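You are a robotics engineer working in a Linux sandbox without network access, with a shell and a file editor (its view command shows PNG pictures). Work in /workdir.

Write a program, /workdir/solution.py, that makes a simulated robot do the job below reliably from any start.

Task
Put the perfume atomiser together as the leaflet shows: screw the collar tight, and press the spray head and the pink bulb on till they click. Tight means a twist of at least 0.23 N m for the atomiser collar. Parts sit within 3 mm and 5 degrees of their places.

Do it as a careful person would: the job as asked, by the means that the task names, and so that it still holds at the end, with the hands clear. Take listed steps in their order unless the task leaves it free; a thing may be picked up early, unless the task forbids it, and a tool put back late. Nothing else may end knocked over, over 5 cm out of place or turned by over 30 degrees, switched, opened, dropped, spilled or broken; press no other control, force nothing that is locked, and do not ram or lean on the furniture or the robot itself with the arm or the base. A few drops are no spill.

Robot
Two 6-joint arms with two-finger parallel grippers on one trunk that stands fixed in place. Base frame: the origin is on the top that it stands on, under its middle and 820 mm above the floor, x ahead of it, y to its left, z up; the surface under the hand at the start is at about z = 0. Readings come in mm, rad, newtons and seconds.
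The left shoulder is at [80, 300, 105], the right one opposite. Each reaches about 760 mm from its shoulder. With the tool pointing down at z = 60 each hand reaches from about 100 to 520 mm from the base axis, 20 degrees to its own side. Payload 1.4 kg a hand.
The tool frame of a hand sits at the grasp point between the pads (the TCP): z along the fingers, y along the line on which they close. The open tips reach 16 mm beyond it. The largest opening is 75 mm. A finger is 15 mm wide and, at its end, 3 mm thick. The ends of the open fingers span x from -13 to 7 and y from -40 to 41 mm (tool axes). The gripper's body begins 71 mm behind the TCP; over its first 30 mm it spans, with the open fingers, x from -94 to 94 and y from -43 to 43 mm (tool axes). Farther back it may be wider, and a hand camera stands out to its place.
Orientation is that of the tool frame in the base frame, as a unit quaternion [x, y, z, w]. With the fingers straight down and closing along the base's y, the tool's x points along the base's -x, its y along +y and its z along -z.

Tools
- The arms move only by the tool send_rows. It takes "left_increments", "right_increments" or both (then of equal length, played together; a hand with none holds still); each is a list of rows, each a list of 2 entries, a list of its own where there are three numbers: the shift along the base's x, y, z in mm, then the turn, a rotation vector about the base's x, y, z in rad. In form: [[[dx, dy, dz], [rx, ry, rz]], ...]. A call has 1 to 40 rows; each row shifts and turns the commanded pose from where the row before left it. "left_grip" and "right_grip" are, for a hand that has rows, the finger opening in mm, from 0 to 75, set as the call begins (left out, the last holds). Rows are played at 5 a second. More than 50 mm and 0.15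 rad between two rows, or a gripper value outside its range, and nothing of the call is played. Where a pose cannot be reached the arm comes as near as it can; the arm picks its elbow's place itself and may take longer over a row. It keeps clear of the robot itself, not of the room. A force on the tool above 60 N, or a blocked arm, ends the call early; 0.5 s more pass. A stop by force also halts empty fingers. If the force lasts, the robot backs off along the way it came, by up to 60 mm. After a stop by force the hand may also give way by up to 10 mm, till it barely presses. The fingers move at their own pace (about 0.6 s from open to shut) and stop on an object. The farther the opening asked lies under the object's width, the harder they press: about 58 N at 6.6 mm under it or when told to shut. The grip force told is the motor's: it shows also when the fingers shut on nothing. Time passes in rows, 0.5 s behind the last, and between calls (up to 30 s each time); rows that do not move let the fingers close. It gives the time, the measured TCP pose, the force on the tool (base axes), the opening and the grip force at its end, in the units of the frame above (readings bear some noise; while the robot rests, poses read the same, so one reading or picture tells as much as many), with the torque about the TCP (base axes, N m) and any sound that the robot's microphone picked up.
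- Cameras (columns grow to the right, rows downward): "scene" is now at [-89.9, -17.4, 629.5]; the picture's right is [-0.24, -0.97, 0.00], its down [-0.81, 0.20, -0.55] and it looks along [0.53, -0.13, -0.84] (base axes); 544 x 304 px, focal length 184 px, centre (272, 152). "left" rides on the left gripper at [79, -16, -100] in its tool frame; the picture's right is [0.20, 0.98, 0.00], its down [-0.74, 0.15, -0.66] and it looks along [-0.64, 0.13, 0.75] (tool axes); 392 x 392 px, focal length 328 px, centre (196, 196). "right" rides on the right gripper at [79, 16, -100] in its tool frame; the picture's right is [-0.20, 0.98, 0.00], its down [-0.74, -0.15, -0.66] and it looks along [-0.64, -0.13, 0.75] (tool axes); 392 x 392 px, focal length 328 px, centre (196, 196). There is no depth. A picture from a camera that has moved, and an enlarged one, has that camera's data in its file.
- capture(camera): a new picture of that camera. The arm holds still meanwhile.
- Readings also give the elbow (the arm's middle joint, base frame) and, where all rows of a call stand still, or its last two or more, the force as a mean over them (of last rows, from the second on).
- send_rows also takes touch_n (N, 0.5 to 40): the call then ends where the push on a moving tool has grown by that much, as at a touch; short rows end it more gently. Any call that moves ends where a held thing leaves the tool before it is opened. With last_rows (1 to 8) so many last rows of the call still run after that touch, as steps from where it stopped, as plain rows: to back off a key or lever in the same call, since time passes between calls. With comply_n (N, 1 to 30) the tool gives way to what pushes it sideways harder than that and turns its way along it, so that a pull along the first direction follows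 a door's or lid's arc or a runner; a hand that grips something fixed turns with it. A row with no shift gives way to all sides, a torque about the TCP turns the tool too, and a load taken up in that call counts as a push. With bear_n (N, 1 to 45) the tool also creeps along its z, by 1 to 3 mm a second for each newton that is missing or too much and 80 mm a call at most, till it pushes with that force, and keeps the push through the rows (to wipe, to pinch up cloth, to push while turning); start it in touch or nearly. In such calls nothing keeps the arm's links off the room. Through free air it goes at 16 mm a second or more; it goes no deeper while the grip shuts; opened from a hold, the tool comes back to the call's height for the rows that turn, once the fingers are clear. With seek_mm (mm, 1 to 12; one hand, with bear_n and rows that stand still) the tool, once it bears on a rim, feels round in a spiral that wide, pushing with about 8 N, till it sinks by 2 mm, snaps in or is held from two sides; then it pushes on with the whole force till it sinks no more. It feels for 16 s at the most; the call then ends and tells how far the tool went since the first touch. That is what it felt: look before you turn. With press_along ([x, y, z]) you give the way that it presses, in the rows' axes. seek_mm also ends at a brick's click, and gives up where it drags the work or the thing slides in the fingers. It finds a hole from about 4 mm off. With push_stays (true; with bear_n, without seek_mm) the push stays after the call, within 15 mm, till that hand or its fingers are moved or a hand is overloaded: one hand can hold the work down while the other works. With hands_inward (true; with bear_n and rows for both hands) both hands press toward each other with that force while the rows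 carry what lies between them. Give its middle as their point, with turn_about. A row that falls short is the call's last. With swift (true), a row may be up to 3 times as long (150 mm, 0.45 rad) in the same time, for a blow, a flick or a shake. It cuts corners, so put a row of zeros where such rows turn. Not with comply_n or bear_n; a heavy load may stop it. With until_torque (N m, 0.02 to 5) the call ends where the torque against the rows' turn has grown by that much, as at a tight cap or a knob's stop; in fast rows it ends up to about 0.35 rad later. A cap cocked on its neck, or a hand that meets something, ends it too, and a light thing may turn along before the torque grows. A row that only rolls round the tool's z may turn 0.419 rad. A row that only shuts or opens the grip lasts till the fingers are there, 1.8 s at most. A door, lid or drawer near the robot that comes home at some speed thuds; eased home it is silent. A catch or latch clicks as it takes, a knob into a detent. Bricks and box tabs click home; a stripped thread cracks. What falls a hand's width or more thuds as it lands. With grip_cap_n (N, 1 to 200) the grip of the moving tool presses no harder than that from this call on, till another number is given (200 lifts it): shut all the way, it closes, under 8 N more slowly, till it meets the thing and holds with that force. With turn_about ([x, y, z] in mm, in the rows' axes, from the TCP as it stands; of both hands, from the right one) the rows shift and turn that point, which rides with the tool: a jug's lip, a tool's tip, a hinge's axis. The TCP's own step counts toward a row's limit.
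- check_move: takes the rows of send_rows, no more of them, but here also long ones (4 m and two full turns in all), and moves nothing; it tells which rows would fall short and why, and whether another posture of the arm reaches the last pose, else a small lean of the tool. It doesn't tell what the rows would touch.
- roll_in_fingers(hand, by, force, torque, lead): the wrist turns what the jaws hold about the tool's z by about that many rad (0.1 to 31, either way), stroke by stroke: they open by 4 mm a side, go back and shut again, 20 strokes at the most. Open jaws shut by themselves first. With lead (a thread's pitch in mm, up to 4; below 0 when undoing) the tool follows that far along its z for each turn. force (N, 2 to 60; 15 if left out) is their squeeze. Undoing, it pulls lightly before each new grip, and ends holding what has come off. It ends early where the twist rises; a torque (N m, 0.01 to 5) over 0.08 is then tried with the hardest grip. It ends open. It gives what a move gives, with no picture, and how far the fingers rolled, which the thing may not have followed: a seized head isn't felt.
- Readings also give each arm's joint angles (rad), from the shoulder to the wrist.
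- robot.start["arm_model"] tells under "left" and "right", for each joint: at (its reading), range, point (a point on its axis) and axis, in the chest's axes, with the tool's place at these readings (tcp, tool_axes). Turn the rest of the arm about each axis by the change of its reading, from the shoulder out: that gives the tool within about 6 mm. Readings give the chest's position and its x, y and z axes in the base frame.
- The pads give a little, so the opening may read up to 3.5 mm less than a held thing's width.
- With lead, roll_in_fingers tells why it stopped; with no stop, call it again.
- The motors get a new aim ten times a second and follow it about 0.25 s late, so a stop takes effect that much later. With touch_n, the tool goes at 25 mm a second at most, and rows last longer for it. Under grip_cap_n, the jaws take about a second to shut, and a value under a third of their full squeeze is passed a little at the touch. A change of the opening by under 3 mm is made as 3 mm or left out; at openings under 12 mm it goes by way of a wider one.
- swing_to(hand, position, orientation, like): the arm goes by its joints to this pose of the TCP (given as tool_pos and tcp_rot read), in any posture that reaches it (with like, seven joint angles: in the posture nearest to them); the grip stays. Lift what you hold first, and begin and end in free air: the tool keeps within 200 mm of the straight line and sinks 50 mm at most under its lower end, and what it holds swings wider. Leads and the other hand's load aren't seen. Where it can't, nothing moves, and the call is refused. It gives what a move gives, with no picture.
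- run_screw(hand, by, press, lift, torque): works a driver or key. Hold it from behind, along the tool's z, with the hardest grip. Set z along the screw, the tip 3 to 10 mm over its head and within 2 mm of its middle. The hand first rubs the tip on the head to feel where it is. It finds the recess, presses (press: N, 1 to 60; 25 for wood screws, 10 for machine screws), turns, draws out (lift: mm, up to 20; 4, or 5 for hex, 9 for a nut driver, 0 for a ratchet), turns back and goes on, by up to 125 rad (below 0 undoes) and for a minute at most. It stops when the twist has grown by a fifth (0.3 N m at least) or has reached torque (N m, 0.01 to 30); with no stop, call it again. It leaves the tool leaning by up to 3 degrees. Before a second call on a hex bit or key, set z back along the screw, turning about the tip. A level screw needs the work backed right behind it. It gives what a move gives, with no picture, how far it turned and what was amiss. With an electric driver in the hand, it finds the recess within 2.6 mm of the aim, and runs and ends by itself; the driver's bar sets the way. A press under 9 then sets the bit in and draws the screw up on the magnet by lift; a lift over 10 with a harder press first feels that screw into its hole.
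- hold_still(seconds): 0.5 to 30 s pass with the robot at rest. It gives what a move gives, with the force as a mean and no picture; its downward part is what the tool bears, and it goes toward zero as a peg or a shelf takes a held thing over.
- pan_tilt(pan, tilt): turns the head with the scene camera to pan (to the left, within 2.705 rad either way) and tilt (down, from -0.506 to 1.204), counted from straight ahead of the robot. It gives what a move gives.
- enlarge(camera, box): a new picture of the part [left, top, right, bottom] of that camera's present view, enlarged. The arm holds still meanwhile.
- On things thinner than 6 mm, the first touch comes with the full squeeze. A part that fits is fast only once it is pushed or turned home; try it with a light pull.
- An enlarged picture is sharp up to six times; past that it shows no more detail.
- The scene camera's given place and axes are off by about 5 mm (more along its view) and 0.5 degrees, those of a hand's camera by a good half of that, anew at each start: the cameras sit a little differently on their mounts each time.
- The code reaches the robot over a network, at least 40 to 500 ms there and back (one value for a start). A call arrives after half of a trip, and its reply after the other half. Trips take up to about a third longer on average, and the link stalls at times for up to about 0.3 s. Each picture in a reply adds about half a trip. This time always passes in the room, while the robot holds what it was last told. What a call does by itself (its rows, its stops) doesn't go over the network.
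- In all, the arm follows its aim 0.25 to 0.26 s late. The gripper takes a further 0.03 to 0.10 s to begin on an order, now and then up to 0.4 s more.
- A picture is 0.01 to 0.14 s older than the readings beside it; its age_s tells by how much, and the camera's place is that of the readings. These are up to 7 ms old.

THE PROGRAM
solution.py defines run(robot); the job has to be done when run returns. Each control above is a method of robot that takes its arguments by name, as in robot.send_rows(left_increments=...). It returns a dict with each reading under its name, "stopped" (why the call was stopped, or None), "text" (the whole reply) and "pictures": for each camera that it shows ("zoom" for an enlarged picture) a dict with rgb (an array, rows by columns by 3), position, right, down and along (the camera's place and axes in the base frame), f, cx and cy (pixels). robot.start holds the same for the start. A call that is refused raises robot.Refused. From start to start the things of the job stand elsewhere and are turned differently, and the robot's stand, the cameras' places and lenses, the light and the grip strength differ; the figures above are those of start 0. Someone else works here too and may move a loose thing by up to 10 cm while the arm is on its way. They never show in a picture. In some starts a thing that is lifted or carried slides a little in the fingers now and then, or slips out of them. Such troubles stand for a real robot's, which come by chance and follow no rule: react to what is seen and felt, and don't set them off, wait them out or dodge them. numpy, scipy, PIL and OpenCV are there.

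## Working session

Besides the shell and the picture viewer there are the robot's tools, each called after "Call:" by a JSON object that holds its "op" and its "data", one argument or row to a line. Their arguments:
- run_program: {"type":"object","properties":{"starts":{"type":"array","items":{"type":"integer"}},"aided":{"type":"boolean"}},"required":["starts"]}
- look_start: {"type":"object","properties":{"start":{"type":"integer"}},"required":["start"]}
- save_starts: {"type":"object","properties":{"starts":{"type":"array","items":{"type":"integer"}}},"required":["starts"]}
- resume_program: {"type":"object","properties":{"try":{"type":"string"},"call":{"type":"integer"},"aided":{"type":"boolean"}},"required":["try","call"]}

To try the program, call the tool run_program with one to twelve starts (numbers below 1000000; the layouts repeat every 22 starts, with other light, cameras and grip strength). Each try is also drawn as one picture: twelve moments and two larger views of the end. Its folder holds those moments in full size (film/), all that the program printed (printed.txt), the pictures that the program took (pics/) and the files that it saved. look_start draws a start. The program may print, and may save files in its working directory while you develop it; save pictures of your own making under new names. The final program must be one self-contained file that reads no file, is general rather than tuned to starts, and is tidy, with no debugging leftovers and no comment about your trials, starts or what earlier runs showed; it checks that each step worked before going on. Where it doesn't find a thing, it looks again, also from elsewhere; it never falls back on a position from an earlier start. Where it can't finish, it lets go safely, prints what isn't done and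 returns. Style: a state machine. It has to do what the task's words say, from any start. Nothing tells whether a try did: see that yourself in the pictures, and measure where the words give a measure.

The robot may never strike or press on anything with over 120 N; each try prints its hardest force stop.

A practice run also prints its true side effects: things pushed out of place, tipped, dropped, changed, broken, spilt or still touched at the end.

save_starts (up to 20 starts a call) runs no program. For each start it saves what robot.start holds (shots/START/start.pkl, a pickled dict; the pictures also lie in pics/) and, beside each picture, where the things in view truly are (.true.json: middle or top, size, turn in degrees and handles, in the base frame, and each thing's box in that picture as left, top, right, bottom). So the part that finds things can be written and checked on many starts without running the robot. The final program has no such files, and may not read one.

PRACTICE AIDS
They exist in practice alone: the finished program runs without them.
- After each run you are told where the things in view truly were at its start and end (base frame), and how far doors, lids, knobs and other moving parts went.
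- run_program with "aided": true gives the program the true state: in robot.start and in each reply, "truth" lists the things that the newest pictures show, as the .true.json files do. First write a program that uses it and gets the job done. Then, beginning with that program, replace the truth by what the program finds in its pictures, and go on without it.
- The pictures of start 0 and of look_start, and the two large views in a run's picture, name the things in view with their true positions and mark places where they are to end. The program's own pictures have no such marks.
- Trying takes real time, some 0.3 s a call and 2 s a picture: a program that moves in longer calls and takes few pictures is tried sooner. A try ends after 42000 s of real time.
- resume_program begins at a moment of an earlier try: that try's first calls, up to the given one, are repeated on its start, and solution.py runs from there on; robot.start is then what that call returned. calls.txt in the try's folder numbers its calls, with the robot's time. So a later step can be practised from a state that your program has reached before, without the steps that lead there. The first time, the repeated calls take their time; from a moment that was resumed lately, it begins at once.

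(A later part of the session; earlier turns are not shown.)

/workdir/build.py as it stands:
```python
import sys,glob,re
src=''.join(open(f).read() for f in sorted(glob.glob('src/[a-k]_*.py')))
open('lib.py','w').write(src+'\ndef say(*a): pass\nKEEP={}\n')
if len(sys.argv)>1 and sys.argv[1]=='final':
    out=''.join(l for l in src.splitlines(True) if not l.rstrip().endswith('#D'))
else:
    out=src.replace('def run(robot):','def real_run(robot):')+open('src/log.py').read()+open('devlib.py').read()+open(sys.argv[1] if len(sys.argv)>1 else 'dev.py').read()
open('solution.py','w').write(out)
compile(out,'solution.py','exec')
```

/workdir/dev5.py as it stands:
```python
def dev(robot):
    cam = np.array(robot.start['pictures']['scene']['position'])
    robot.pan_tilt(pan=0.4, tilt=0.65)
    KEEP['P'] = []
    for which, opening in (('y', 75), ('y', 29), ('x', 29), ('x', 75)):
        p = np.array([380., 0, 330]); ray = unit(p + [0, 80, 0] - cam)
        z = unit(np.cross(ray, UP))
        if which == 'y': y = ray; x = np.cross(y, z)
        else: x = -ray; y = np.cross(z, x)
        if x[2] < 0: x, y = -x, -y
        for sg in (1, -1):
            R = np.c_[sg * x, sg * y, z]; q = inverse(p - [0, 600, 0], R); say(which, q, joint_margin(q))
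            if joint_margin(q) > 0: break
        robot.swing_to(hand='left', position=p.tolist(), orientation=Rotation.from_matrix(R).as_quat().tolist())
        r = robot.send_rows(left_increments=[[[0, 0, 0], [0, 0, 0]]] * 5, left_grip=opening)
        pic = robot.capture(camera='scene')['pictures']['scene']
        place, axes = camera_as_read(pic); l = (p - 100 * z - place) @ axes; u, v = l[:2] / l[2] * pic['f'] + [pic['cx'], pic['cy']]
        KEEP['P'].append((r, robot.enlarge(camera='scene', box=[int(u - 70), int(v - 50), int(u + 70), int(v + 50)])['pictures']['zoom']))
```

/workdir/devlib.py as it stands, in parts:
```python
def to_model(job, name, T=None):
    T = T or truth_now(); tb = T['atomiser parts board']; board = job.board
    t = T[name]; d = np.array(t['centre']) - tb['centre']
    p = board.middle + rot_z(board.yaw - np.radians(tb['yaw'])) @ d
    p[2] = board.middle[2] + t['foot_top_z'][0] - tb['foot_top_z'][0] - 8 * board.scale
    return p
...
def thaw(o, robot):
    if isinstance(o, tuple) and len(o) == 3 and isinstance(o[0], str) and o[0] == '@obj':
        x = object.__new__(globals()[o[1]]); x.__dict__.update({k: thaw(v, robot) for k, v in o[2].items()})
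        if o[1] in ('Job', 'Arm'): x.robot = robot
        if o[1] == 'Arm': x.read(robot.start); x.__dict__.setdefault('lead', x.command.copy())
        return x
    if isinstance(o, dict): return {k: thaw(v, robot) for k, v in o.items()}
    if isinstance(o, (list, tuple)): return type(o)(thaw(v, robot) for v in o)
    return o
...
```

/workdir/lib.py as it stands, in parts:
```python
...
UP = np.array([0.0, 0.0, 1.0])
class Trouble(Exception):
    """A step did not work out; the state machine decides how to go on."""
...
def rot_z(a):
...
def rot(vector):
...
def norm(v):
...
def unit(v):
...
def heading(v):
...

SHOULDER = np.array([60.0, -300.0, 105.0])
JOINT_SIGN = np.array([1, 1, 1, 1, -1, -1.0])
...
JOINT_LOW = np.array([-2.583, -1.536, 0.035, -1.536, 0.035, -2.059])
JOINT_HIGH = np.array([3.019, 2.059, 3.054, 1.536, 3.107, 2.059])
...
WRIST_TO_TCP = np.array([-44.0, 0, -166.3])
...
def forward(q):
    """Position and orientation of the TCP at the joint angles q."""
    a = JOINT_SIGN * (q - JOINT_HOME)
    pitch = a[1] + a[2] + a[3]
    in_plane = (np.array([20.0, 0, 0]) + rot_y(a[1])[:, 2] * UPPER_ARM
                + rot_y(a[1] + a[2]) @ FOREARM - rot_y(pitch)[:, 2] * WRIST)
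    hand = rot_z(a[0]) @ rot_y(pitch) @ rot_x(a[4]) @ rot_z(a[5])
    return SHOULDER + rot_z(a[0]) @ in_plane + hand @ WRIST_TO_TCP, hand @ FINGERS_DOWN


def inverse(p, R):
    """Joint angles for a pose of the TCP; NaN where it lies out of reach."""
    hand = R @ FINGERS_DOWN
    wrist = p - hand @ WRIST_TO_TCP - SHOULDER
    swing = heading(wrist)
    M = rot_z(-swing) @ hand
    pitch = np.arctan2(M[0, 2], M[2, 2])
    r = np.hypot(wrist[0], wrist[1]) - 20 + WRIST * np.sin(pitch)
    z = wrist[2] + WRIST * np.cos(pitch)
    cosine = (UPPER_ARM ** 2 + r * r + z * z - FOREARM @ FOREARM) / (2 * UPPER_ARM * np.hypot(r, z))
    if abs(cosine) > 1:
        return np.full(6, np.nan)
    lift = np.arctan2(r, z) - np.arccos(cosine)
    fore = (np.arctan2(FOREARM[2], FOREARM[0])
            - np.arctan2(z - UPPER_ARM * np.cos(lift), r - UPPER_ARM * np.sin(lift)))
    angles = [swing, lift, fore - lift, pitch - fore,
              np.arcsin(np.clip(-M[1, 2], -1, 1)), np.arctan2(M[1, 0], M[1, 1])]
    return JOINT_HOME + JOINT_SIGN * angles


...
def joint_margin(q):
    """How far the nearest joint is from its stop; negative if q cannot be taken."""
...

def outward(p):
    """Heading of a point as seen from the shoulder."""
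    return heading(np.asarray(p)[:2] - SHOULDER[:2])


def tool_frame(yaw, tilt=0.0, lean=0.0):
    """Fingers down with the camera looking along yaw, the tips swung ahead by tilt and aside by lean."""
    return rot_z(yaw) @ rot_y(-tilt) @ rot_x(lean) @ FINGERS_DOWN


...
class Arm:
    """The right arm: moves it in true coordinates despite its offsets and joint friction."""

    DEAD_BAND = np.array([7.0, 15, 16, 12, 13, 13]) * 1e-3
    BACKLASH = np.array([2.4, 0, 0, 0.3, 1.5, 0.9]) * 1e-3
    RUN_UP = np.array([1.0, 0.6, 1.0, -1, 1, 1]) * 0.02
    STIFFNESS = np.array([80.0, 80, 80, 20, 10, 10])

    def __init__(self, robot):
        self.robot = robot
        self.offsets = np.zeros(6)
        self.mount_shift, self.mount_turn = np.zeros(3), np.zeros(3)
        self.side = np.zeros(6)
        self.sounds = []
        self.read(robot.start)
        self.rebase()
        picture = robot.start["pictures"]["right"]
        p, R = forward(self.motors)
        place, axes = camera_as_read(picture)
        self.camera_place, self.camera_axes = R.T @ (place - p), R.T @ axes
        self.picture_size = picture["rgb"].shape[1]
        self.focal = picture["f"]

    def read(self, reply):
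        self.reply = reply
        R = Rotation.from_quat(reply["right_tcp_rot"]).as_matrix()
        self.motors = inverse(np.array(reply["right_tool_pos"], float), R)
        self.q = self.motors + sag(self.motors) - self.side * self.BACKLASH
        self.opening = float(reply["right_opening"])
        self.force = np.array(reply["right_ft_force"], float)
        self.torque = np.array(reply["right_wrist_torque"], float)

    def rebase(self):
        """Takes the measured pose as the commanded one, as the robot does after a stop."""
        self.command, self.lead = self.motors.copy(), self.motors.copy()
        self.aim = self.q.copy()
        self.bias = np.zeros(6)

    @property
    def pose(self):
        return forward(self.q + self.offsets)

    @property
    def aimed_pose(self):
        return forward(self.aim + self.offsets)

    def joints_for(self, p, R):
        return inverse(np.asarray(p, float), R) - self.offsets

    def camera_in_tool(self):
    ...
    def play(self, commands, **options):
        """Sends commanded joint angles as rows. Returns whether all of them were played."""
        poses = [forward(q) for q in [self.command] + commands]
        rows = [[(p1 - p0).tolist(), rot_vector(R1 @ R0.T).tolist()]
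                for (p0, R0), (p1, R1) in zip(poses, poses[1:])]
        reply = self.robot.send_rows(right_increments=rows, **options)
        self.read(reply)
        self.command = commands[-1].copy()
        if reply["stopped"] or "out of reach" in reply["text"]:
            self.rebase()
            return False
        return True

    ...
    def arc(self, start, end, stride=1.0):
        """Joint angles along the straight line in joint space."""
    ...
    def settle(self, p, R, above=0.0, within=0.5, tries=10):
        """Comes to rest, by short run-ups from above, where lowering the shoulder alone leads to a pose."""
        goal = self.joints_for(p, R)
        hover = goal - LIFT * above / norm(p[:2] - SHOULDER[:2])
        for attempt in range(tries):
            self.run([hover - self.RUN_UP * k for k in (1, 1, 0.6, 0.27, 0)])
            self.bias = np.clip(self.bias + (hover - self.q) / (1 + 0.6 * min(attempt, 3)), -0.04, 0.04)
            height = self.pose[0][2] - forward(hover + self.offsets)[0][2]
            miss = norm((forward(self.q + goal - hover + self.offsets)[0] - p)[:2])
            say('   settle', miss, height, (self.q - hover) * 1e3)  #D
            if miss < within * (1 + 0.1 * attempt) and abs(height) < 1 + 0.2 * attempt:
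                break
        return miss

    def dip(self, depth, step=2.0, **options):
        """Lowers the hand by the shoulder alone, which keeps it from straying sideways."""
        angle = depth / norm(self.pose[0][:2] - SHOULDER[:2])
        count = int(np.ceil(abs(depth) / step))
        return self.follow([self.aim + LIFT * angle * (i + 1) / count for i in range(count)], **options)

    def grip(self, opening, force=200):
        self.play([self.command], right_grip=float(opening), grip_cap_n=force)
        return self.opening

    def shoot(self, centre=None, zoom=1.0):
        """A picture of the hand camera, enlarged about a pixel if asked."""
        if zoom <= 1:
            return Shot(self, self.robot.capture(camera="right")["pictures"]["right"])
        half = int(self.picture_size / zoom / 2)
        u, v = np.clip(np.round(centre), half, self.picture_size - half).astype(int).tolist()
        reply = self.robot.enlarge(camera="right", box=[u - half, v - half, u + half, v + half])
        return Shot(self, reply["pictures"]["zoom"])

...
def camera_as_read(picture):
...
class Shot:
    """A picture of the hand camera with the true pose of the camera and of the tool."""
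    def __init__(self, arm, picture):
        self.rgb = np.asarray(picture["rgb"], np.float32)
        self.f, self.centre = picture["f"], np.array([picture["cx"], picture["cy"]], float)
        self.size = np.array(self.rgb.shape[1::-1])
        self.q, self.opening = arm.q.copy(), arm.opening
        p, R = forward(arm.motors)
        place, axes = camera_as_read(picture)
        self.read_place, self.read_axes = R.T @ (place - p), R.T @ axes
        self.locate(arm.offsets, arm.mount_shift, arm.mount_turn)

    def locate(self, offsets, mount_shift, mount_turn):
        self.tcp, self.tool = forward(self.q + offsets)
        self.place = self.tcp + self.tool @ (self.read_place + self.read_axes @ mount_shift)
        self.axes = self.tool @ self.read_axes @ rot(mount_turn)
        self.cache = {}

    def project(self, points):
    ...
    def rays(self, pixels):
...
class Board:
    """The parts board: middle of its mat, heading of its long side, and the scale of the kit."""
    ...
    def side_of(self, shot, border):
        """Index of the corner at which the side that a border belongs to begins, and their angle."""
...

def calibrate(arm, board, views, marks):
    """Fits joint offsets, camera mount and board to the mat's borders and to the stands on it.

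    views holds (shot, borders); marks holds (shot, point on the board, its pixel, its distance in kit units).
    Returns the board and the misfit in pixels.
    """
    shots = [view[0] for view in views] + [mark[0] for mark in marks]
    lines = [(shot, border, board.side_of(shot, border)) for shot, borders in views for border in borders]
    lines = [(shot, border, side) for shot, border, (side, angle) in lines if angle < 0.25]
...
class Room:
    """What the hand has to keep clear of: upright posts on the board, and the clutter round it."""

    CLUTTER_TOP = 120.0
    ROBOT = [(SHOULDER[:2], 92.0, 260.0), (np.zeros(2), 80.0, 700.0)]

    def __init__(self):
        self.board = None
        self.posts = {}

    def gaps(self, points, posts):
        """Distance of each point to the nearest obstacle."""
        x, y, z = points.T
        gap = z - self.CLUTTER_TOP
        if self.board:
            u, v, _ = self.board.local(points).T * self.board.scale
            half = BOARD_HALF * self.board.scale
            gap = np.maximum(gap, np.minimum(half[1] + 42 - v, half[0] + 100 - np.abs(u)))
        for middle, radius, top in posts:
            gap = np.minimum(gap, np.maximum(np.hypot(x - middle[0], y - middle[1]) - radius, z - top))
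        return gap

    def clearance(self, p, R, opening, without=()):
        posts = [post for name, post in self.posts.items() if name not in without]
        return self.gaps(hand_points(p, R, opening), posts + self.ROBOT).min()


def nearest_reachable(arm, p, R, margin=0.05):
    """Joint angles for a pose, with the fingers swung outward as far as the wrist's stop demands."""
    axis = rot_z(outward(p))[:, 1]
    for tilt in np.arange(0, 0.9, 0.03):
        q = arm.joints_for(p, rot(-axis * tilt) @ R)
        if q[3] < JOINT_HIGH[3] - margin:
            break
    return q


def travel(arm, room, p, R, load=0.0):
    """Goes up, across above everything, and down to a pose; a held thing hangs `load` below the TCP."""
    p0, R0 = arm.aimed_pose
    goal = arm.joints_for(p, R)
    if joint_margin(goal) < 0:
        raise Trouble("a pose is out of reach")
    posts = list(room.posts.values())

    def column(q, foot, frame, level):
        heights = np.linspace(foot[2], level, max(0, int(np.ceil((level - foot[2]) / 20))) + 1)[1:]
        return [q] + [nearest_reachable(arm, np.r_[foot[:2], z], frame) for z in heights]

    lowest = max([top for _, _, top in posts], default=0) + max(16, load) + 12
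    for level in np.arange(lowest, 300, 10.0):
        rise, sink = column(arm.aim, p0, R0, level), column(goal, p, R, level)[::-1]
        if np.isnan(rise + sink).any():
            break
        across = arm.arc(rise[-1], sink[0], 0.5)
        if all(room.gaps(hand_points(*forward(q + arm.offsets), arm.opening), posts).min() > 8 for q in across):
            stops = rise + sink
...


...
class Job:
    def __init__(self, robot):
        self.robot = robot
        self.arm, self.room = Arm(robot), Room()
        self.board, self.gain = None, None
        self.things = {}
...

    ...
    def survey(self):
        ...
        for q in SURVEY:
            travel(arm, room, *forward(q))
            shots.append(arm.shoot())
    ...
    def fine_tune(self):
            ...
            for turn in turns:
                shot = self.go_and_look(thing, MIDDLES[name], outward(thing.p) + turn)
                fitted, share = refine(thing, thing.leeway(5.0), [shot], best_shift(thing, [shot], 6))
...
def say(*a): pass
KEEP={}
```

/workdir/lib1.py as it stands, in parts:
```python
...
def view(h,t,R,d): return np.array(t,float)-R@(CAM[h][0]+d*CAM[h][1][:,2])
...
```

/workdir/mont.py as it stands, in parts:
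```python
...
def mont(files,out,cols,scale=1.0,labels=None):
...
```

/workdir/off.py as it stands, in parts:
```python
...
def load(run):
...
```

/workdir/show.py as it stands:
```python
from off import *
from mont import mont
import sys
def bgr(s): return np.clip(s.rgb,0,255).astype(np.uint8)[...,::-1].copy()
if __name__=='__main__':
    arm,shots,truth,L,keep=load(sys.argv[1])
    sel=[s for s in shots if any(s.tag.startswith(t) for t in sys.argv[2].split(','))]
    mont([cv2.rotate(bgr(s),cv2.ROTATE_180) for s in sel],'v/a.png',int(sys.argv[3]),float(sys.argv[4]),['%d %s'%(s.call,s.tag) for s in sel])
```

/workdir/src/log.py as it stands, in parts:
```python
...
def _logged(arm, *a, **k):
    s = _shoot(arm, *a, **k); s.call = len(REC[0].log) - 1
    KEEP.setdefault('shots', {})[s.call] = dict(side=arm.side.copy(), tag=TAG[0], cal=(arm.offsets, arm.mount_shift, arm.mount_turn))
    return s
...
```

Call:
{"op": "run_program", "data": {
  "starts": [1],
  "aided": true
}}

```text
start 1: the program ran to its end; ended at 0 s after 1 calls; force stops 0; side effects: none; picture: runs/024_start1/film.png
truly, at the start (base frame, mm): cut glass flacon middle [269.0, -51.0, 39.0], turned -136.0 degrees; atomiser collar middle [374.0, -251.0, 10.0], turned -177.0 degrees; atomiser bulb middle [300.0, -358.0, 38.0], turned -90.0 degrees; hair dryer switch middle [365.0, 291.0, 40.0], turned to -0.0 degrees (shut 0.0, open 50.0); hot roller middle [372.0, 348.0, 22.0], turned 90.0 degrees; hair dryer middle [348.0, 258.0, 28.0], turned -90.0 degrees; roller heater lid middle [537.0, 244.0, 94.0], turned to -0.0 degrees (shut 0.0, open 95.0); nail lamp button middle [561.0, -246.0, 101.0], slid to -0.0 (shut 0.0, open 3.0); roller heater switch middle [468.0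, 169.0, 21.0], turned to -0.0 degrees (shut 0.0, open 50.0); atomiser parts board middle [306.0, -210.0, 27.0], turned -90.0 degrees; roller heater middle [538.0, 244.0, 27.0], turned -90.0 degrees; cleaner start button middle [445.0, 439.0, 17.0], slid to -0.0 (shut 0.0, open 3.0); nail lamp middle [541.0, -191.0, 45.0], turned -90.0 degrees; curling wand cord middle [557.0, -417.0, 41.0]; toothbrush charger middle [567.0, -371.0, 9.0], turned -90.0 degrees; hair dryer cord middle [584.0, 391.0, 48.0]
truly, at the end (base frame, mm): cut glass flacon middle [269.0, -51.0, 39.0], turned -136.0 degrees; atomiser collar middle [374.0, -251.0, 10.0], turned -177.0 degrees; atomiser bulb middle [300.0, -358.0, 38.0], turned -90.0 degrees; hair dryer switch middle [365.0, 291.0, 40.0], turned to -0.0 degrees (shut 0.0, open 50.0); hot roller middle [372.0, 348.0, 22.0], turned 90.0 degrees; hair dryer middle [348.0, 258.0, 28.0], turned -90.0 degrees; roller heater lid middle [537.0, 244.0, 94.0], turned to -0.0 degrees (shut 0.0, open 95.0); nail lamp button middle [561.0, -246.0, 101.0], slid to -0.0 (shut 0.0, open 3.0); roller heater switch middle [468.0, 169.0, 21.0], turned to -0.0 degrees (shut 0.0, open 50.0); atomiser parts board middle [306.0, -210.0, 27.0], turned -90.0 degrees; roller heater middle [538.0, 244.0, 27.0], turned -90.0 degrees; cleaner start button middle [445.0, 439.0, 17.0], slid to -0.0 (shut 0.0, open 3.0); nail lamp middle [541.0, -191.0, 45.0], turned -90.0 degrees; curling wand cord middle [557.0, -417.0, 41.0]; toothbrush charger middle [567.0, -371.0, 9.0], turned -90.0 degrees; hair dryer cord middle [584.0, 391.0, 48.0]
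truly, parts that move: hair dryer switch turns from 0 (shut) to 50 (open) degrees: -0 at the start, -0 to -0 on the way, -0 at the end; roller heater lid turns from 0 (shut) to 95 (open) degrees: -0 at the start, -0 to -0 on the way, -0 at the end; nail lamp button slides from 0 (shut) to 3 (open) mm: -0 at the start, -0 to -0 on the way, -0 at the end; roller heater switch turns from 0 (shut) to 50 (open) degrees: -0 at the start, -0 to -0 on the way, -0 at the end; cleaner start button slides from 0 (shut) to 3 (open) mm: -0 at the start, -0 to -0 on the way, -0 at the end
Traceback (most recent call last):
  File "solution.py", line 989, in run
    try: dev(rec)
         ~~~^^^^^
  File "solution.py", line 1112, in dev
    robot.pan_tilt(pan=0.4, tilt=0.65)
    ~~~~~~~~~~~~~~^^^^^^^^^^^^^^^^^^^^
  File "solution.py", line 970, in g
    r = f(**k); s.log.append((name, k, r)); return r
Refused: no such method
```

```bash
cd /workdir && ./sy; cat > t.py <<'E'
from show import *
P=pickle.load(open('runs/024_start1/log.pkl','rb'))[1]['P']; ims=[]
for k,(r,pic) in enumerate(P):
    p=np.array(r['left_tool_pos']); R=Rotation.from_quat(r['left_tcp_rot']).as_matrix(); place,axes=camera_as_read(pic)
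    im=cv2.resize(pic['rgb'][...,::-1].copy(),None,fx=1.3,fy=1.3)
    def pr(a,b):
        l=(p+R@([a,0,b] if k<2 else [0,a,b])-place)@axes; return tuple(((l[:2]/l[2]*pic['f']+[pic['cx'],pic['cy']])*1.3).astype(int).tolist())
    for a in range(-100,101,20):
        for b in range(-200,21,20): cv2.circle(im,pr(a,b),2 if a%100==0 and b%100==0 else 1,(0,0,255) if a==0 or b==0 else (0,255,0),-1)
    ims.append(im)
mont(ims,'v/a.png',2,1,['']*4)
E
python3 t.py
```

```text
[0] Traceback (most recent call last):
 File "solution.py", line 989, in run
 try: dev(rec)
 ~~~^^^^^
 File "solution.py", line 1112, in dev
 robot.pan_tilt(pan=0.4, tilt=0.65)
 ~~~~~~~~~~~~~~^^^^^^^^^^^^^^^^^^^^
 File "solution.py", line 970, in g
 r = f(**k); s.log.append((name, k, r)); return r
 ~~~~~~~~~~~~^^
Refused: no such method
Traceback (most recent call last):
  File "/workdir/t.py", line 2, in <module>
    P=pickle.load(open('runs/024_start1/log.pkl','rb'))[1]['P']; ims=[]
      ~~~~~~~~~~~~~~~~~~~~~~~~~~~~~~~~~~~~~~~~~~~~~~~~~~~~^^^^^
KeyError: 'P'
```

```bash
cd /workdir && sed -i '/pan_tilt/d; s/\[380., 0, 330\]/[340., -20, 290]/' dev5.py && python3 build.py dev5.py
```

```text
(no output)
```

Call:
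{"op": "run_program", "data": {
  "starts": [1],
  "aided": true
}}

```text
start 1: the program ran to its end; ended at 0 s after 1 calls; force stops 0; side effects: none; picture: runs/025_start1/film.png
truly, at the start (base frame, mm): cut glass flacon middle [269.0, -51.0, 39.0], turned -136.0 degrees; atomiser collar middle [374.0, -251.0, 10.0], turned -177.0 degrees; atomiser bulb middle [300.0, -358.0, 38.0], turned -90.0 degrees; hair dryer switch middle [365.0, 291.0, 40.0], turned to -0.0 degrees (shut 0.0, open 50.0); hot roller middle [372.0, 348.0, 22.0], turned 90.0 degrees; hair dryer middle [348.0, 258.0, 28.0], turned -90.0 degrees; roller heater lid middle [537.0, 244.0, 94.0], turned to -0.0 degrees (shut 0.0, open 95.0); nail lamp button middle [561.0, -246.0, 101.0], slid to -0.0 (shut 0.0, open 3.0); roller heater switch middle [468.0, 169.0, 21.0], turned to -0.0 degrees (shut 0.0, open 50.0); atomiser parts board middle [306.0, -210.0, 27.0], turned -90.0 degrees; roller heater middle [538.0, 244.0, 27.0], turned -90.0 degrees; cleaner start button middle [445.0, 439.0, 17.0], slid to -0.0 (shut 0.0, open 3.0); nail lamp middle [541.0, -191.0, 45.0], turned -90.0 degrees; curling wand cord middle [557.0, -417.0, 41.0]; toothbrush charger middle [567.0, -371.0, 9.0], turned -90.0 degrees; hair dryer cord middle [584.0, 391.0, 48.0]
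truly, at the end (base frame, mm): cut glass flacon middle [269.0, -51.0, 39.0], turned -136.0 degrees; atomiser collar middle [374.0, -251.0, 10.0], turned -177.0 degrees; atomiser bulb middle [300.0, -358.0, 38.0], turned -90.0 degrees; hair dryer switch middle [365.0, 291.0, 40.0], turned to -0.0 degrees (shut 0.0, open 50.0); hot roller middle [372.0, 348.0, 22.0], turned 90.0 degrees; hair dryer middle [348.0, 258.0, 28.0], turned -90.0 degrees; roller heater lid middle [537.0, 244.0, 94.0], turned to -0.0 degrees (shut 0.0, open 95.0); nail lamp button middle [561.0, -246.0, 101.0], slid to -0.0 (shut 0.0, open 3.0); roller heater switch middle [468.0, 169.0, 21.0], turned to -0.0 degrees (shut 0.0, open 50.0); atomiser parts board middle [306.0, -210.0, 27.0], turned -90.0 degrees; roller heater middle [538.0, 244.0, 27.0], turned -90.0 degrees; cleaner start button middle [445.0, 439.0, 17.0], slid to -0.0 (shut 0.0, open 3.0); nail lamp middle [541.0, -191.0, 45.0], turned -90.0 degrees; curling wand cord middle [557.0, -417.0, 41.0]; toothbrush charger middle [567.0, -371.0, 9.0], turned -90.0 degrees; hair dryer cord middle [584.0, 391.0, 48.0]
truly, parts that move: hair dryer switch turns from 0 (shut) to 50 (open) degrees: -0 at the start, -0 to -0 on the way, -0 at the end; roller heater lid turns from 0 (shut) to 95 (open) degrees: -0 at the start, -0 to -0 on the way, -0 at the end; nail lamp button slides from 0 (shut) to 3 (open) mm: -0 at the start, -0 to -0 on the way, -0 at the end; roller heater switch turns from 0 (shut) to 50 (open) degrees: -0 at the start, -0 to -0 on the way, -0 at the end; cleaner start button slides from 0 (shut) to 3 (open) mm: -0 at the start, -0 to -0 on the way, -0 at the end
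    ~~~^^^^^
  File "solution.py", line 1122, in dev
    robot.swing_to(hand='left', position=p.tolist(), orientation=Rotation.from_matrix(R).as_quat().tolist())
    ~~~~~~~~~~~~~~^^^^^^^^^^^^^^^^^^^^^^^^^^^^^^^^^^^^^^^^^^^^^^^^^^^^^^^^^^^^^^^^^^^^^^^^^^^^^^^^^^^^^^^^^^
  File "solution.py", line 970, in g
    r = f(**k); s.log.append((name, k, r)); return r
           ~~~~~~~~~~~~^^
Refused: it found no way there; nothing moved
```

```bash
cd /workdir && ./sy; sed -i 's/024_/025_/' t.py; python3 t.py
```

```text
[0] y [-0.47 1.17 0.48 3.06 2.82 -0.2 ] -1.52
[0] y [nan nan nan nan nan nan] -1.00
[0] Traceback (most recent call last):
 File "solution.py", line 989, in run
 try: dev(rec)
 ~~~^^^^^
 File "solution.py", line 1122, in dev
 robot.swing_to(hand='left', position=p.tolist(), orientation=Rotation.from_matrix(R).as_quat().tolist())
 ~~~~~~~~~~~~~~^^^^^^^^^^^^^^^^^^^^^^^^^^^^^^^^^^^^^^^^^^^^^^^^^^^^^^^^^^^^^^^^^^^^^^^^^^^^^^^^^^^^^^^^^^
 File "solution.py", line 970, in g
 r = f(**k); s.log.append((name, k, r)); return r
 ~~~~~~~~~~~~^^
Refused: it found no way there; nothing moved
Traceback (most recent call last):
  File "/workdir/t.py", line 11, in <module>
    mont(ims,'v/a.png',2,1,['']*4)
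    ~~~~^^^^^^^^^^^^^^^^^^^^^^^^^^
  File "/workdir/mont.py", line 10, in mont
    h=max(i.shape[0] for i in ims);w=max(i.shape[1] for i in ims)
ValueError: max() iterable argument is empty
```

```bash
cd /workdir && python3 - <<'E'
import re
def sub(f, *pairs):
    s=open(f).read()
    for a,b in pairs:
        assert a in s,(f,a)
        s=s.replace(a,b)
    open(f,'w').write(s)
sub('src/a_kin.py',
 ('SHOULDER = np.array([60.0, -300.0, 105.0])','SHOULDERS = {"right": np.array([60.0, -300.0, 105.0]), "left": np.array([60.0, 300.0, 105.0])}'),
 ('Position and orientation of the TCP at','Position, from the shoulder, and orientation of the TCP at'),
 ('return SHOULDER + rot_z','return rot_z'),('hand @ WRIST_TO_TCP - SHOULDER','hand @ WRIST_TO_TCP'),
 ('''def outward(p):
    """Heading of a point as seen from the shoulder."""
    return heading(np.asarray(p)[:2] - SHOULDER[:2])


''',''))
sub('src/b_arm.py',
 ('The right arm: moves','One arm: moves'),
 ('def __init__(self, robot):\n        self.robot = robot\n        self.offsets = np.zeros(6)','def __init__(self, robot, name):\n        self.robot, self.name = robot, name\n        self.shoulder, self.offsets = SHOULDERS[name], np.zeros(6)'),
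 ('["pictures"]["right"]\n        p, R = forward(self.motors)','["pictures"][name]\n        p, R = self.pose_as_read'),
 ('''        R = Rotation.from_quat(reply["right_tcp_rot"]).as_matrix()
        self.motors = inverse(np.array(reply["right_tool_pos"], float), R)
''','''        p, quaternion, self.force, self.torque = (np.array(reply[self.name + key], float) for key in
                                                  ("_tool_pos", "_tcp_rot", "_ft_force", "_wrist_torque"))
        self.pose_as_read = p, Rotation.from_quat(quaternion).as_matrix()
        self.motors = inverse(p - SHOULDERS[self.name], self.pose_as_read[1])
'''),
 ('''reply["right_opening"])
        self.force = np.array(reply["right_ft_force"], float)
        self.torque = np.array(reply["right_wrist_torque"], float)
''','reply[self.name + "_opening"])\n'),
 ('''    @property
    def pose(self):
        return forward(self.q + self.offsets)''','''    def pose_at(self, q):
        p, R = forward(q + self.offsets)
        return self.shoulder + p, R

    @property
    def pose(self):
        return self.pose_at(self.q)'''),
 ('return forward(self.aim + self.offsets)','return self.pose_at(self.aim)'),
 ('''inverse(np.asarray(p, float), R) - self.offsets
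''','''inverse(p - self.shoulder, R) - self.offsets

    def outward(self, p):
        """Heading of a point as seen from the shoulder."""
        return heading(p - self.shoulder)

    def radius(self, p):
        return norm((p - self.shoulder)[..., :2])
'''),
 ('send_rows(right_increments=rows, **options)','send_rows(**{self.name + "_increments": rows}, **options)'),
 ('norm(p[:2] - SHOULDER[:2])','self.radius(p)'),('forward(hover + self.offsets)','self.pose_at(hover)'),
 ('forward(self.q + goal - hover + self.offsets)','self.pose_at(self.q + goal - hover)'),
 ('norm(self.pose[0][:2] - SHOULDER[:2])','self.radius(self.pose[0])'),
 ('right_grip=float(opening), grip_cap_n=force)','grip_cap_n=force, **{self.name + "_grip": float(opening)})'),
 ('camera="right")["pictures"]["right"]','camera=self.name)["pictures"][self.name]'),('camera="right"','camera=self.name'))
sub('src/c_shot.py',('p, R = forward(arm.motors)','p, R = arm.pose_as_read'),
 ('self.locate(arm.offsets, arm.mount_shift, arm.mount_turn)','self.locate(arm)'),
 ('def locate(self, offsets, mount_shift, mount_turn):','def locate(self, arm):'),('forward(self.q + offsets)','arm.pose_at(self.q)'),
 ('@ mount_shift','@ arm.mount_shift'),('rot(mount_turn)','rot(arm.mount_turn)'))
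s=open('src/d_board.py').read(); a=s.index('def calibrate')
s=s[:a]+'''def calibrate(arm, board, views, marks, board_known=False):
    """Fits joint offsets, camera mount and the board (or the shoulder, if that is known) to pictures of the board.

    views holds (shot, borders); marks holds (shot, point on the board, its pixel, its distance in kit units).
    Returns the board and the misfit in pixels.
    """
    shots = [view[0] for view in views] + [mark[0] for mark in marks]
    lines = [(shot, border, board.side_of(shot, border)) for shot, borders in views for border in borders]
    lines = [(shot, border, side) for shot, border, (side, angle) in lines if angle < 0.25]
    if len({side for _, _, side in lines}) < (2 if board_known else 4):
        raise Trouble("too few sides of the parts board were seen")
    spread = np.r_[0.003, [0.015] * 2, [0.05] * 3, 2, 2, 4, [0.005] * 3, 0, 0, 0, 100, 100, 15, 0.3, 0.06]
    if board_known:
        spread[0], spread[12:15], spread[15:] = 0.02, (20, 20, 6), 0
    prior = np.r_[np.zeros(12), SHOULDERS[arm.name], board.middle, board.yaw, board.scale]
    if not board_known:
        prior[17], prior[19] = 0.0, 1.0

    def adopt(x):
        values = prior + x * spread
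        arm.offsets, arm.mount_shift, arm.mount_turn, arm.shoulder = np.split(values[:15], [6, 9, 12])
        for shot in shots:
            shot.locate(arm)
        return Board(values[15:18], values[18], values[19])

    def misfit(x):
        trial = adopt(x)
        corners = trial.corners()
        errors = []
        for shot, border, side in lines:
            plane = unit(np.cross(corners[side] - shot.place, corners[(side + 1) % 4] - shot.place))
            errors.extend(shot.rays(border) @ plane * arm.focal)
        for shot, local, pixel, distance in marks:
            point = trial.point(*local)
            errors.extend((shot.project(point) - pixel) * arm.focal / shot.f)
            errors.append(100 * (norm(point - shot.place) / trial.scale / distance - 1))
        return np.array(errors)

    def cost(x, knee):
        errors = misfit(x)
        return np.r_[np.sign(errors) * knee * np.sqrt(np.log1p((errors / knee) ** 2)) / 0.4, x]

    x = np.zeros(len(prior))
    for knee in (8.0, 2.0, 0.8):
        x = least_squares(cost, x, max_nfev=15, args=(knee,)).x
    return adopt(x), float(np.percentile(np.abs(misfit(x)), 75))
'''
open('src/d_board.py','w').write(s)
sub('src/d_board.py',('SHOULDER[:2]','SHOULDERS["right"][:2]'))
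sub('src/g_room.py',('[(SHOULDER[:2], 92.0, 260.0), ','[(SHOULDERS["right"], 92.0, 260.0), (SHOULDERS["left"], 92.0, 260.0), '),
 ('rot_z(outward(','rot_z(arm.outward('),('forward(q + arm.offsets)','arm.pose_at(q)'))
sub('src/h_survey.py',('forward(q + arm.offsets)','arm.pose_at(q)'))
sub('src/j_job.py',('Arm(robot), Room()','Arm(robot, "right"), Room()'),('*forward(q)','*arm.pose_at(q)'),('outward(thing.p)','self.arm.outward(thing.p)'))
sub('src/log.py',("cal=(arm.offsets, arm.mount_shift, arm.mount_turn))","cal=(arm.offsets, arm.mount_shift, arm.mount_turn), shoulder=arm.shoulder)"))
sub('devlib.py',("x.read(robot.start); x.__dict__.setdefault('lead', x.command.copy())","x.__dict__.setdefault('name', 'right'); x.__dict__.setdefault('shoulder', SHOULDERS['right']); x.read(robot.start); x.__dict__.setdefault('lead', x.command.copy())"),
  ("def to_model(","def outward(p): return heading(p - SHOULDERS['right'])\ndef to_model("))
open('off.py','w').write('''import pickle,numpy as np,lib,glob
from lib import *
np.set_printoptions(precision=2, suppress=True, linewidth=170)
class Fake:
    def __init__(s,start): s.start=start
def folder(run):
    return sorted(glob.glob('runs/%s*'%run))[-1] if not glob.glob('runs/%s'%run) else 'runs/%s'%run
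def load(run):
    run=folder(run); L,keep=pickle.load(open(run+'/log.pkl','rb'))
    start=L[0][2]
    if 'right' not in start['pictures'] or 'left' not in start['pictures']:
        for r in sorted(glob.glob('runs/*_start'+run.split('start')[1])):
            try: start=pickle.load(open(r+'/log.pkl','rb'))[0][0][2]; start['pictures']['left']; start['pictures']['right']; break
            except Exception: continue
    arms={n:Arm(Fake(start),n) for n in SHOULDERS}; shots=[]; truth={}
    for t in start.get('truth',[]) or []: truth[t['name']]=t
    for i,e in enumerate(L):
        r=e[2]
        if 'right_tool_pos' in r:
            for a in arms.values(): a.read(r)
        if e[0] in('capture','enlarge') and e[1].get('camera') in arms:
            info=keep.get('shots',{}).get(i); arm=arms[e[1]['camera']]
            if info:
                arm.side=info['side']; arm.read(arm.reply); arm.offsets,arm.mount_shift,arm.mount_turn=info['cal']; arm.shoulder=info.get('shoulder',arm.shoulder)
            s=Shot(arm,r['pictures'][arm.name if e[0]=='capture' else 'zoom']); s.call=i; s.tag=info['tag'] if info else ''; s.arm=arm; s.kind=e[0]; s.truth={t['name']:t for t in r.get('truth',[]) or []}; shots.append(s)
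        for t in r.get('truth',[]) or []: truth[t['name']]=t
    return arms['right'],shots,truth,L,keep
''')
E
cat > dev5.py <<'E'
def dev(robot):
    pic = robot.start['pictures']['scene']; cam, axes = camera_as_read(pic)
    arm = Arm(robot, 'left'); KEEP['P'] = []
    arm.run(arm.arc(arm.aim, np.array([0, 0, 1.3, 1.3, 1.57, 0])))
    for which, opening in ((1, 75), (1, 29), (0, 29), (0, 75)):
        def cost(q):
            p, R = arm.pose_at(q); m = p - 90 * R[:, 2]
            return np.r_[300 * np.cross(R[:, which], unit(m - cam)), (m - [330, 60, 300]) * [.1, .1, .3]]
        rs = [least_squares(cost, q, bounds=(JOINT_LOW + .1, JOINT_HIGH - .1)) for q in np.random.default_rng(0).uniform([-1, -.5, 1, -1, .5, -1.9], [0, .5, 2, 1.4, 2.6, 1.9], (12, 6))]
        r = min(rs, key=lambda r: r.cost); say(r.cost, r.x, arm.pose_at(r.x)[0])
        arm.run(arm.arc(arm.aim, r.x)); arm.grip(opening)
        p, R = arm.pose; l = (p - 90 * R[:, 2] - cam) @ axes; u, v = l[:2] / l[2] * pic['f'] + [pic['cx'], pic['cy']]
        KEEP['P'].append((arm.reply, robot.enlarge(camera='scene', box=[int(u - 70), int(v - 50), int(u + 70), int(v + 50)])['pictures']['zoom']))
E
python3 build.py dev5.py
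```

```text
(no output)
```

Call:
{"op": "run_program", "data": {
  "starts": [1],
  "aided": true
}}

```text
start 1: the program ran to its end; ended at 20 s after 13 calls; force stops 0; side effects: none; picture: runs/026_start1/film.png
truly, at the start (base frame, mm): cut glass flacon middle [269.0, -51.0, 39.0], turned -136.0 degrees; atomiser collar middle [374.0, -251.0, 10.0], turned -177.0 degrees; atomiser bulb middle [300.0, -358.0, 38.0], turned -90.0 degrees; hair dryer switch middle [365.0, 291.0, 40.0], turned to -0.0 degrees (shut 0.0, open 50.0); hot roller middle [372.0, 348.0, 22.0], turned 90.0 degrees; hair dryer middle [348.0, 258.0, 28.0], turned -90.0 degrees; roller heater lid middle [537.0, 244.0, 94.0], turned to -0.0 degrees (shut 0.0, open 95.0); nail lamp button middle [561.0, -246.0, 101.0], slid to -0.0 (shut 0.0, open 3.0); roller heater switch middle [468.0, 169.0, 21.0], turned to -0.0 degrees (shut 0.0, open 50.0); atomiser parts board middle [306.0, -210.0, 27.0], turned -90.0 degrees; roller heater middle [538.0, 244.0, 27.0], turned -90.0 degrees; cleaner start button middle [445.0, 439.0, 17.0], slid to -0.0 (shut 0.0, open 3.0); nail lamp middle [541.0, -191.0, 45.0], turned -90.0 degrees; curling wand cord middle [557.0, -417.0, 41.0]; toothbrush charger middle [567.0, -371.0, 9.0], turned -90.0 degrees; hair dryer cord middle [584.0, 391.0, 48.0]
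truly, at the end (base frame, mm): cut glass flacon middle [269.0, -51.0, 39.0], turned -136.0 degrees; atomiser collar middle [374.0, -251.0, 10.0], turned -177.0 degrees; atomiser bulb middle [300.0, -358.0, 38.0], turned -90.0 degrees; nail lamp button middle [561.0, -246.0, 101.0], slid to -0.0 (shut 0.0, open 3.0); atomiser parts board middle [306.0, -210.0, 27.0], turned -90.0 degrees; nail lamp middle [541.0, -191.0, 45.0], turned -90.0 degrees; curling wand cord middle [557.0, -417.0, 41.0]; toothbrush charger middle [567.0, -371.0, 9.0], turned -90.0 degrees; roller heater lid middle [537.0, 244.0, 94.0], turned to -0.0 degrees (shut 0.0, open 95.0); wax warmer plug middle [671.0, 80.0, 252.0], turned -90.0 degrees; roller heater plug middle [670.0, 310.0, 252.0], turned -90.0 degrees; toothbrush charger cord middle [659.0, -307.0, 77.0]; sprung minus contact middle [523.0, -511.0, 16.0], slid to -0.0 (shut 0.0, open 4.0); roller heater switch middle [468.0, 169.0, 21.0], turned to -0.0 degrees (shut 0.0, open 50.0); hair dryer switch middle [365.0, 291.0, 40.0], turned to -0.0 degrees (shut 0.0, open 50.0); battery charger middle [536.0, -511.0, 6.0], turned -90.0 degrees
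truly, parts that move: hair dryer switch turns from 0 (shut) to 50 (open) degrees: -0 at the start, -0 to -0 on the way, -0 at the end; roller heater lid turns from 0 (shut) to 95 (open) degrees: -0 at the start, -0 to -0 on the way, -0 at the end; nail lamp button slides from 0 (shut) to 3 (open) mm: -0 at the start, -0 to -0 on the way, -0 at the end; roller heater switch turns from 0 (shut) to 50 (open) degrees: -0 at the start, -0 to -0 on the way, -0 at the end; cleaner start button slides from 0 (shut) to 3 (open) mm: -0 at the start, -0 to -0 on the way, -0 at the end; ultrasonic cleaner lid turns from 0 (shut) to 100 (open) degrees: -0 at the start, -0 to -0 on the way, -0 at the end; sprung minus contact slides from 0 (shut) to 4 (open) mm: -0 at the start, -0 to -0 on the way, -0 at the end
```

```bash
cd /workdir && ./sy; sed -i 's/025_/026_/' t.py; rm -f v/a.png; python3 t.py
```

```text
[1] 34.59 [-0.69 0.33 1.2 1.44 0.14 -1.2 ] [435.39 194.51 286.27]
[4] 34.59 [-0.69 0.33 1.2 1.44 0.14 -1.2 ] [435.39 194.51 286.27]
[7] 35.05 [-0.71 0.48 1.2 1.44 0.14 0.23] [433.96 196.1 285.93]
[10] 35.05 [-0.71 0.48 1.2 1.44 0.14 0.23] [433.96 196.1 285.93]
```

View /workdir/v/a.png

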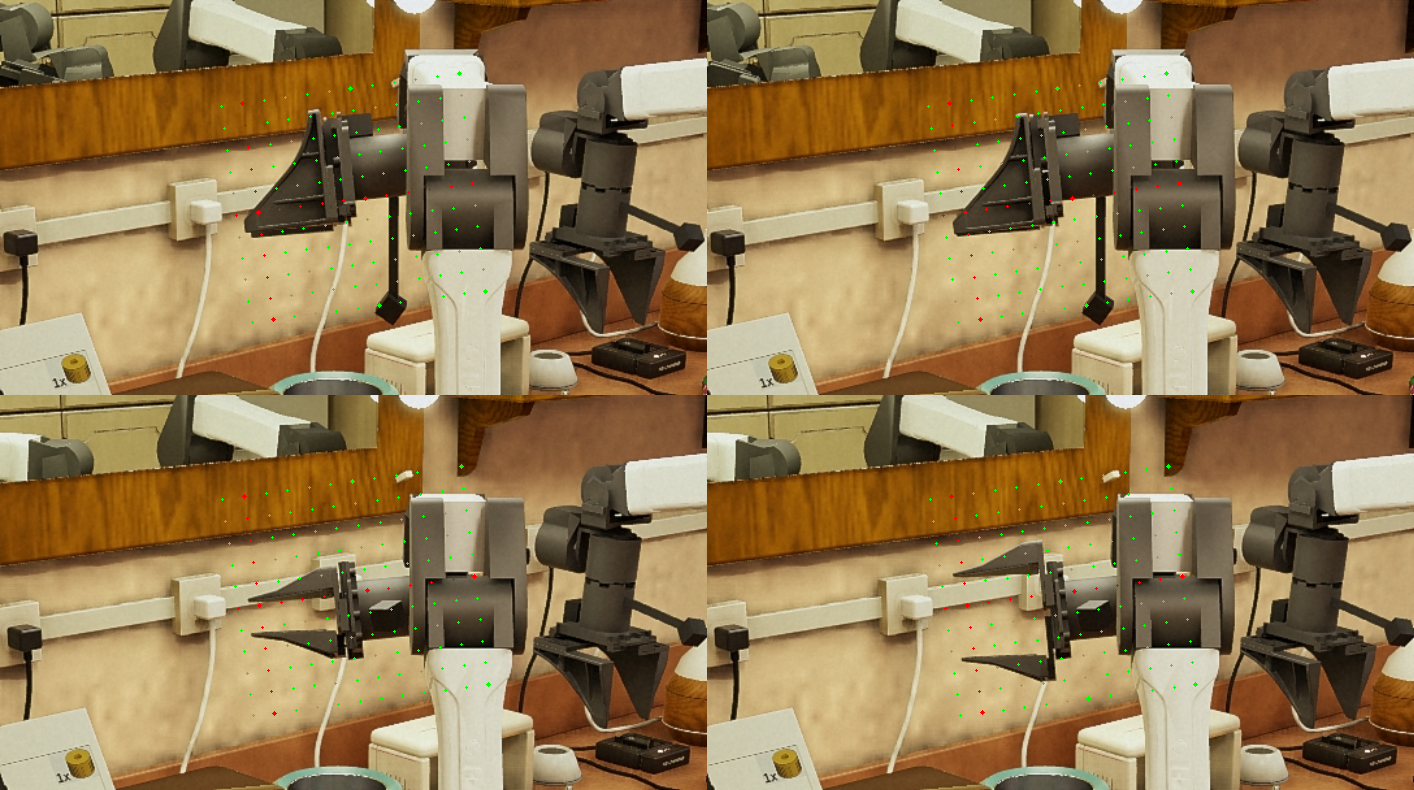

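```bash
cd /workdir
cat > two.py <<'E'
from off import *
from scipy.spatial.distance import cdist
def balls(opening, cam_y):
    B=[]
    for z,x0,x1,t in ((14,-4,3,3),(0,-11,4,6),(-12,-20,3,9),(-24,-30,2,13),(-36,-40,1,17),(-48,-52,-1,21),(-60,-74,-2,24)):
        for x in np.linspace(x0,x1,int((x1-x0)/max(t*.6,6))+2):
            for s in (-1,1): B.append((x,s*(opening+t)/2,z,t/2+1))
    for x in np.linspace(-84,0,7):
        for y in np.linspace(-34,34,6): B.append((x,y,-80,12))
    B+=[(-44,0,z,32) for z in (-105,-120,-135)]+[(-80,0,-102,14),(-44,0,-166,45)]
    B+=[(x,cam_y*(x+15)/103,-122+12*(x+15)/103,7) for x in np.arange(-10,75,8)]+[(88,cam_y,-110,17)]
    return np.array(B,float)
BL,BR=balls(75,-18),balls(34,18)
def placed(B,p,R): return p+B[:,:3]@R.T
def ok(name,p,R,m=.12): return joint_margin(inverse(p-SHOULDERS[name],R))>m
if __name__=='__main__':
  for spot in ((250,-50),(260,-160),(340,-130),(190,-30)):
    c=np.r_[spot,0.]; Ls=[];Rs=[]; ol=heading(c-SHOULDERS['left']); orr=heading(c-SHOULDERS['right'])
    for yaw in np.arange(-3.1,3.1,.2):
        for th in (-.95,-.8,-.65,-.5,.8,.9,1.0,1.1):
            R=tool_frame(ol+yaw,th); p=c+UP*30-R[:,2]*12
            if ok('left',p,R) and ok('left',p-60*R[:,2],R):
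                P=placed(BL,p,R)
                if (P[:,2]-BL[:,3]).min()>4: Ls.append((yaw,th,P,(P[:,2]-BL[:,3]).min()))
    yaws=np.arange(-2.4,2.41,.2); res=[]
    for th in (-.6,-.4,-.2,0,.2,.4,.6,.8):
        Ps=[]
        for yaw in yaws:
            R=tool_frame(orr+yaw,th); p=c+UP*78-R[:,2]*8
            Ps.append(placed(BR,p,R) if ok('right',p,R) else None)
        for ly,lt,P,low in Ls:
            g=np.array([-99 if Q is None else (cdist(P,Q)-BL[:,3:]-BR[:,3]).min() for Q in Ps])
            w=np.array([g[i:i+4].min() for i in range(len(g)-3)]); i=w.argmax(); res.append((w[i],ly,lt,low,yaws[i]+.3,th))
    res=np.array(sorted(res,reverse=True)); print(spot,ol,orr,len(Ls))
    for lt in np.unique(res[:,2]):
        r=res[res[:,2]==lt]; print('  best',r[0],' vertical right',r[r[:,5]==0][0],'left yaws',np.unique(r[:,1]).round(1)[[0,-1]], np.unique(r[r[:,0]>12][:,1]).round(1))
E
python3 two.py
```

```text
(250, -50) -1.073453610448074 0.9209258773829491 58
  best [20.97 -2.1  -0.8  14.08 -1.7  -0.6 ]  vertical right [ 0.85 -1.9  -0.8  14.08 -1.5   0.  ] left yaws [-2.1  2.1] [-2.1 -1.9  1.9]
  best [11.13 -2.1  -0.65 23.49 -1.7  -0.6 ]  vertical right [-7.37  1.7  -0.65 23.49  1.7   0.  ] left yaws [-2.1  2.1] []
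  best [ 8.25 -2.1  -0.5  23.83 -1.7  -0.6 ]  vertical right [-13.23   1.9   -0.5   23.83   1.5    0.  ] left yaws [-2.1  2.1] []
  best [ 3.65  0.3   0.8  23.95 -1.7  -0.6 ]  vertical right [-21.58   1.3    0.8   23.95  -1.5    0.  ] left yaws [-1.3  1.3] []
  best [12.2  0.1  0.9 19.9 -1.9 -0.6]  vertical right [-17.74   1.1    0.9   19.9   -1.5    0.  ] left yaws [-1.3  1.3] [0.1 0.3]
  best [16.54  0.3   1.    4.87 -1.7  -0.6 ]  vertical right [-9.33  1.1   1.    4.87 -1.3   0.  ] left yaws [-1.3  1.3] [-0.1  0.1  0.3  0.5]
(260, -160) -1.1606689862534056 0.6107259643892087 48
  best [16.49 -2.1  -0.8  14.08 -1.7  -0.6 ]  vertical right [ 0.95 -1.9  -0.8  14.08 -1.3   0.  ] left yaws [-2.1  2.1] [-2.1 -1.9  1.9  2.1]
  best [ 9.33 -2.1  -0.65 23.49 -1.7  -0.6 ]  vertical right [-7.26 -1.9  -0.65 23.49 -1.7   0.  ] left yaws [-2.1  2.1] []
  best [ 4.51 -1.9  -0.5  23.83 -1.5  -0.4 ]  vertical right [-13.6    1.9   -0.5   23.83   1.7    0.  ] left yaws [-2.1  2.1] []
  best [ 2.74 -0.3   0.8  23.95 -2.1  -0.6 ]  vertical right [-21.66   0.9    0.8   23.95   0.1    0.  ] left yaws [-1.1  1.1] []
  best [11.42 -0.3   0.9  19.9  -2.1  -0.6 ]  vertical right [-17.28   0.7    0.9   19.9   -1.5    0.  ] left yaws [-1.1  1.1] []
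  best [16.16 -0.3   1.    4.87 -2.1  -0.6 ]  vertical right [-9.9   0.5   1.    4.87 -1.7   0.  ] left yaws [-1.1  1.1] [-0.5 -0.3 -0.1  0.1  0.3  0.5]
(340, -130) -0.9936041129214357 0.5456550545269917 46
  best [15.38 -1.9  -0.8  14.08 -1.5  -0.4 ]  vertical right [ 1.13 -2.1  -0.8  14.08 -1.3   0.  ] left yaws [-2.1  2.1] [-2.1 -1.9  1.9  2.1]
  best [ 9.33 -2.1  -0.65 23.49 -1.5  -0.4 ]  vertical right [-7.09 -2.1  -0.65 23.49 -1.7   0.  ] left yaws [-2.1  2.1] []
  best [ 3.48 -2.1  -0.5  23.83 -1.5  -0.4 ]  vertical right [-14.45  -2.1   -0.5   23.83  -1.7    0.  ] left yaws [-2.1  2.1] []
  best [ 1.46 -0.3   0.8  23.95 -1.9  -0.6 ]  vertical right [-22.58  -1.1    0.8   23.95  -1.7    0.  ] left yaws [-1.1  1.1] []
  best [10.11 -0.3   0.9  19.9  -1.9  -0.6 ]  vertical right [-17.62   0.9    0.9   19.9   -1.3    0.  ] left yaws [-1.1  1.1] []
  best [15.66 -0.3   1.    4.87 -1.9  -0.6 ]  vertical right [-10.2    0.5    1.     4.87  -1.3    0.  ] left yaws [-1.1  1.1] [-0.5 -0.3 -0.1]
(190, -30) -1.1955255039389394 1.1220729827841756 58
  best [19.8  -2.1  -0.8  14.08 -1.9  -0.6 ]  vertical right [ 1.27  1.7  -0.8  14.08  1.7   0.  ] left yaws [-2.1  2.1] [-2.1 -1.9 -1.7  1.7  1.9  2.1]
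  best [11.34  1.9  -0.65 23.49  1.9  -0.6 ]  vertical right [-6.98  1.7  -0.65 23.49  1.3   0.  ] left yaws [-2.1  2.1] []
  best [10.12  1.7  -0.5  23.83  1.9  -0.6 ]  vertical right [-12.87   1.9   -0.5   23.83   1.3    0.  ] left yaws [-2.1  2.1] []
  best [ 0.61  0.7   0.8  23.95 -1.7  -0.6 ]  vertical right [-21.85  -0.9    0.8   23.95   1.7    0.  ] left yaws [-1.3  1.3] []
  best [ 9.23  0.7   0.9  19.9  -1.7  -0.6 ]  vertical right [-17.79   1.3    0.9   19.9   -1.7    0.  ] left yaws [-1.3  1.3] []
  best [15.34  0.7   1.    4.87 -1.7  -0.6 ]  vertical right [-9.39  0.9   1.    4.87 -1.7   0.  ] left yaws [-1.1  1.1] [0.3 0.5 0.7]
```

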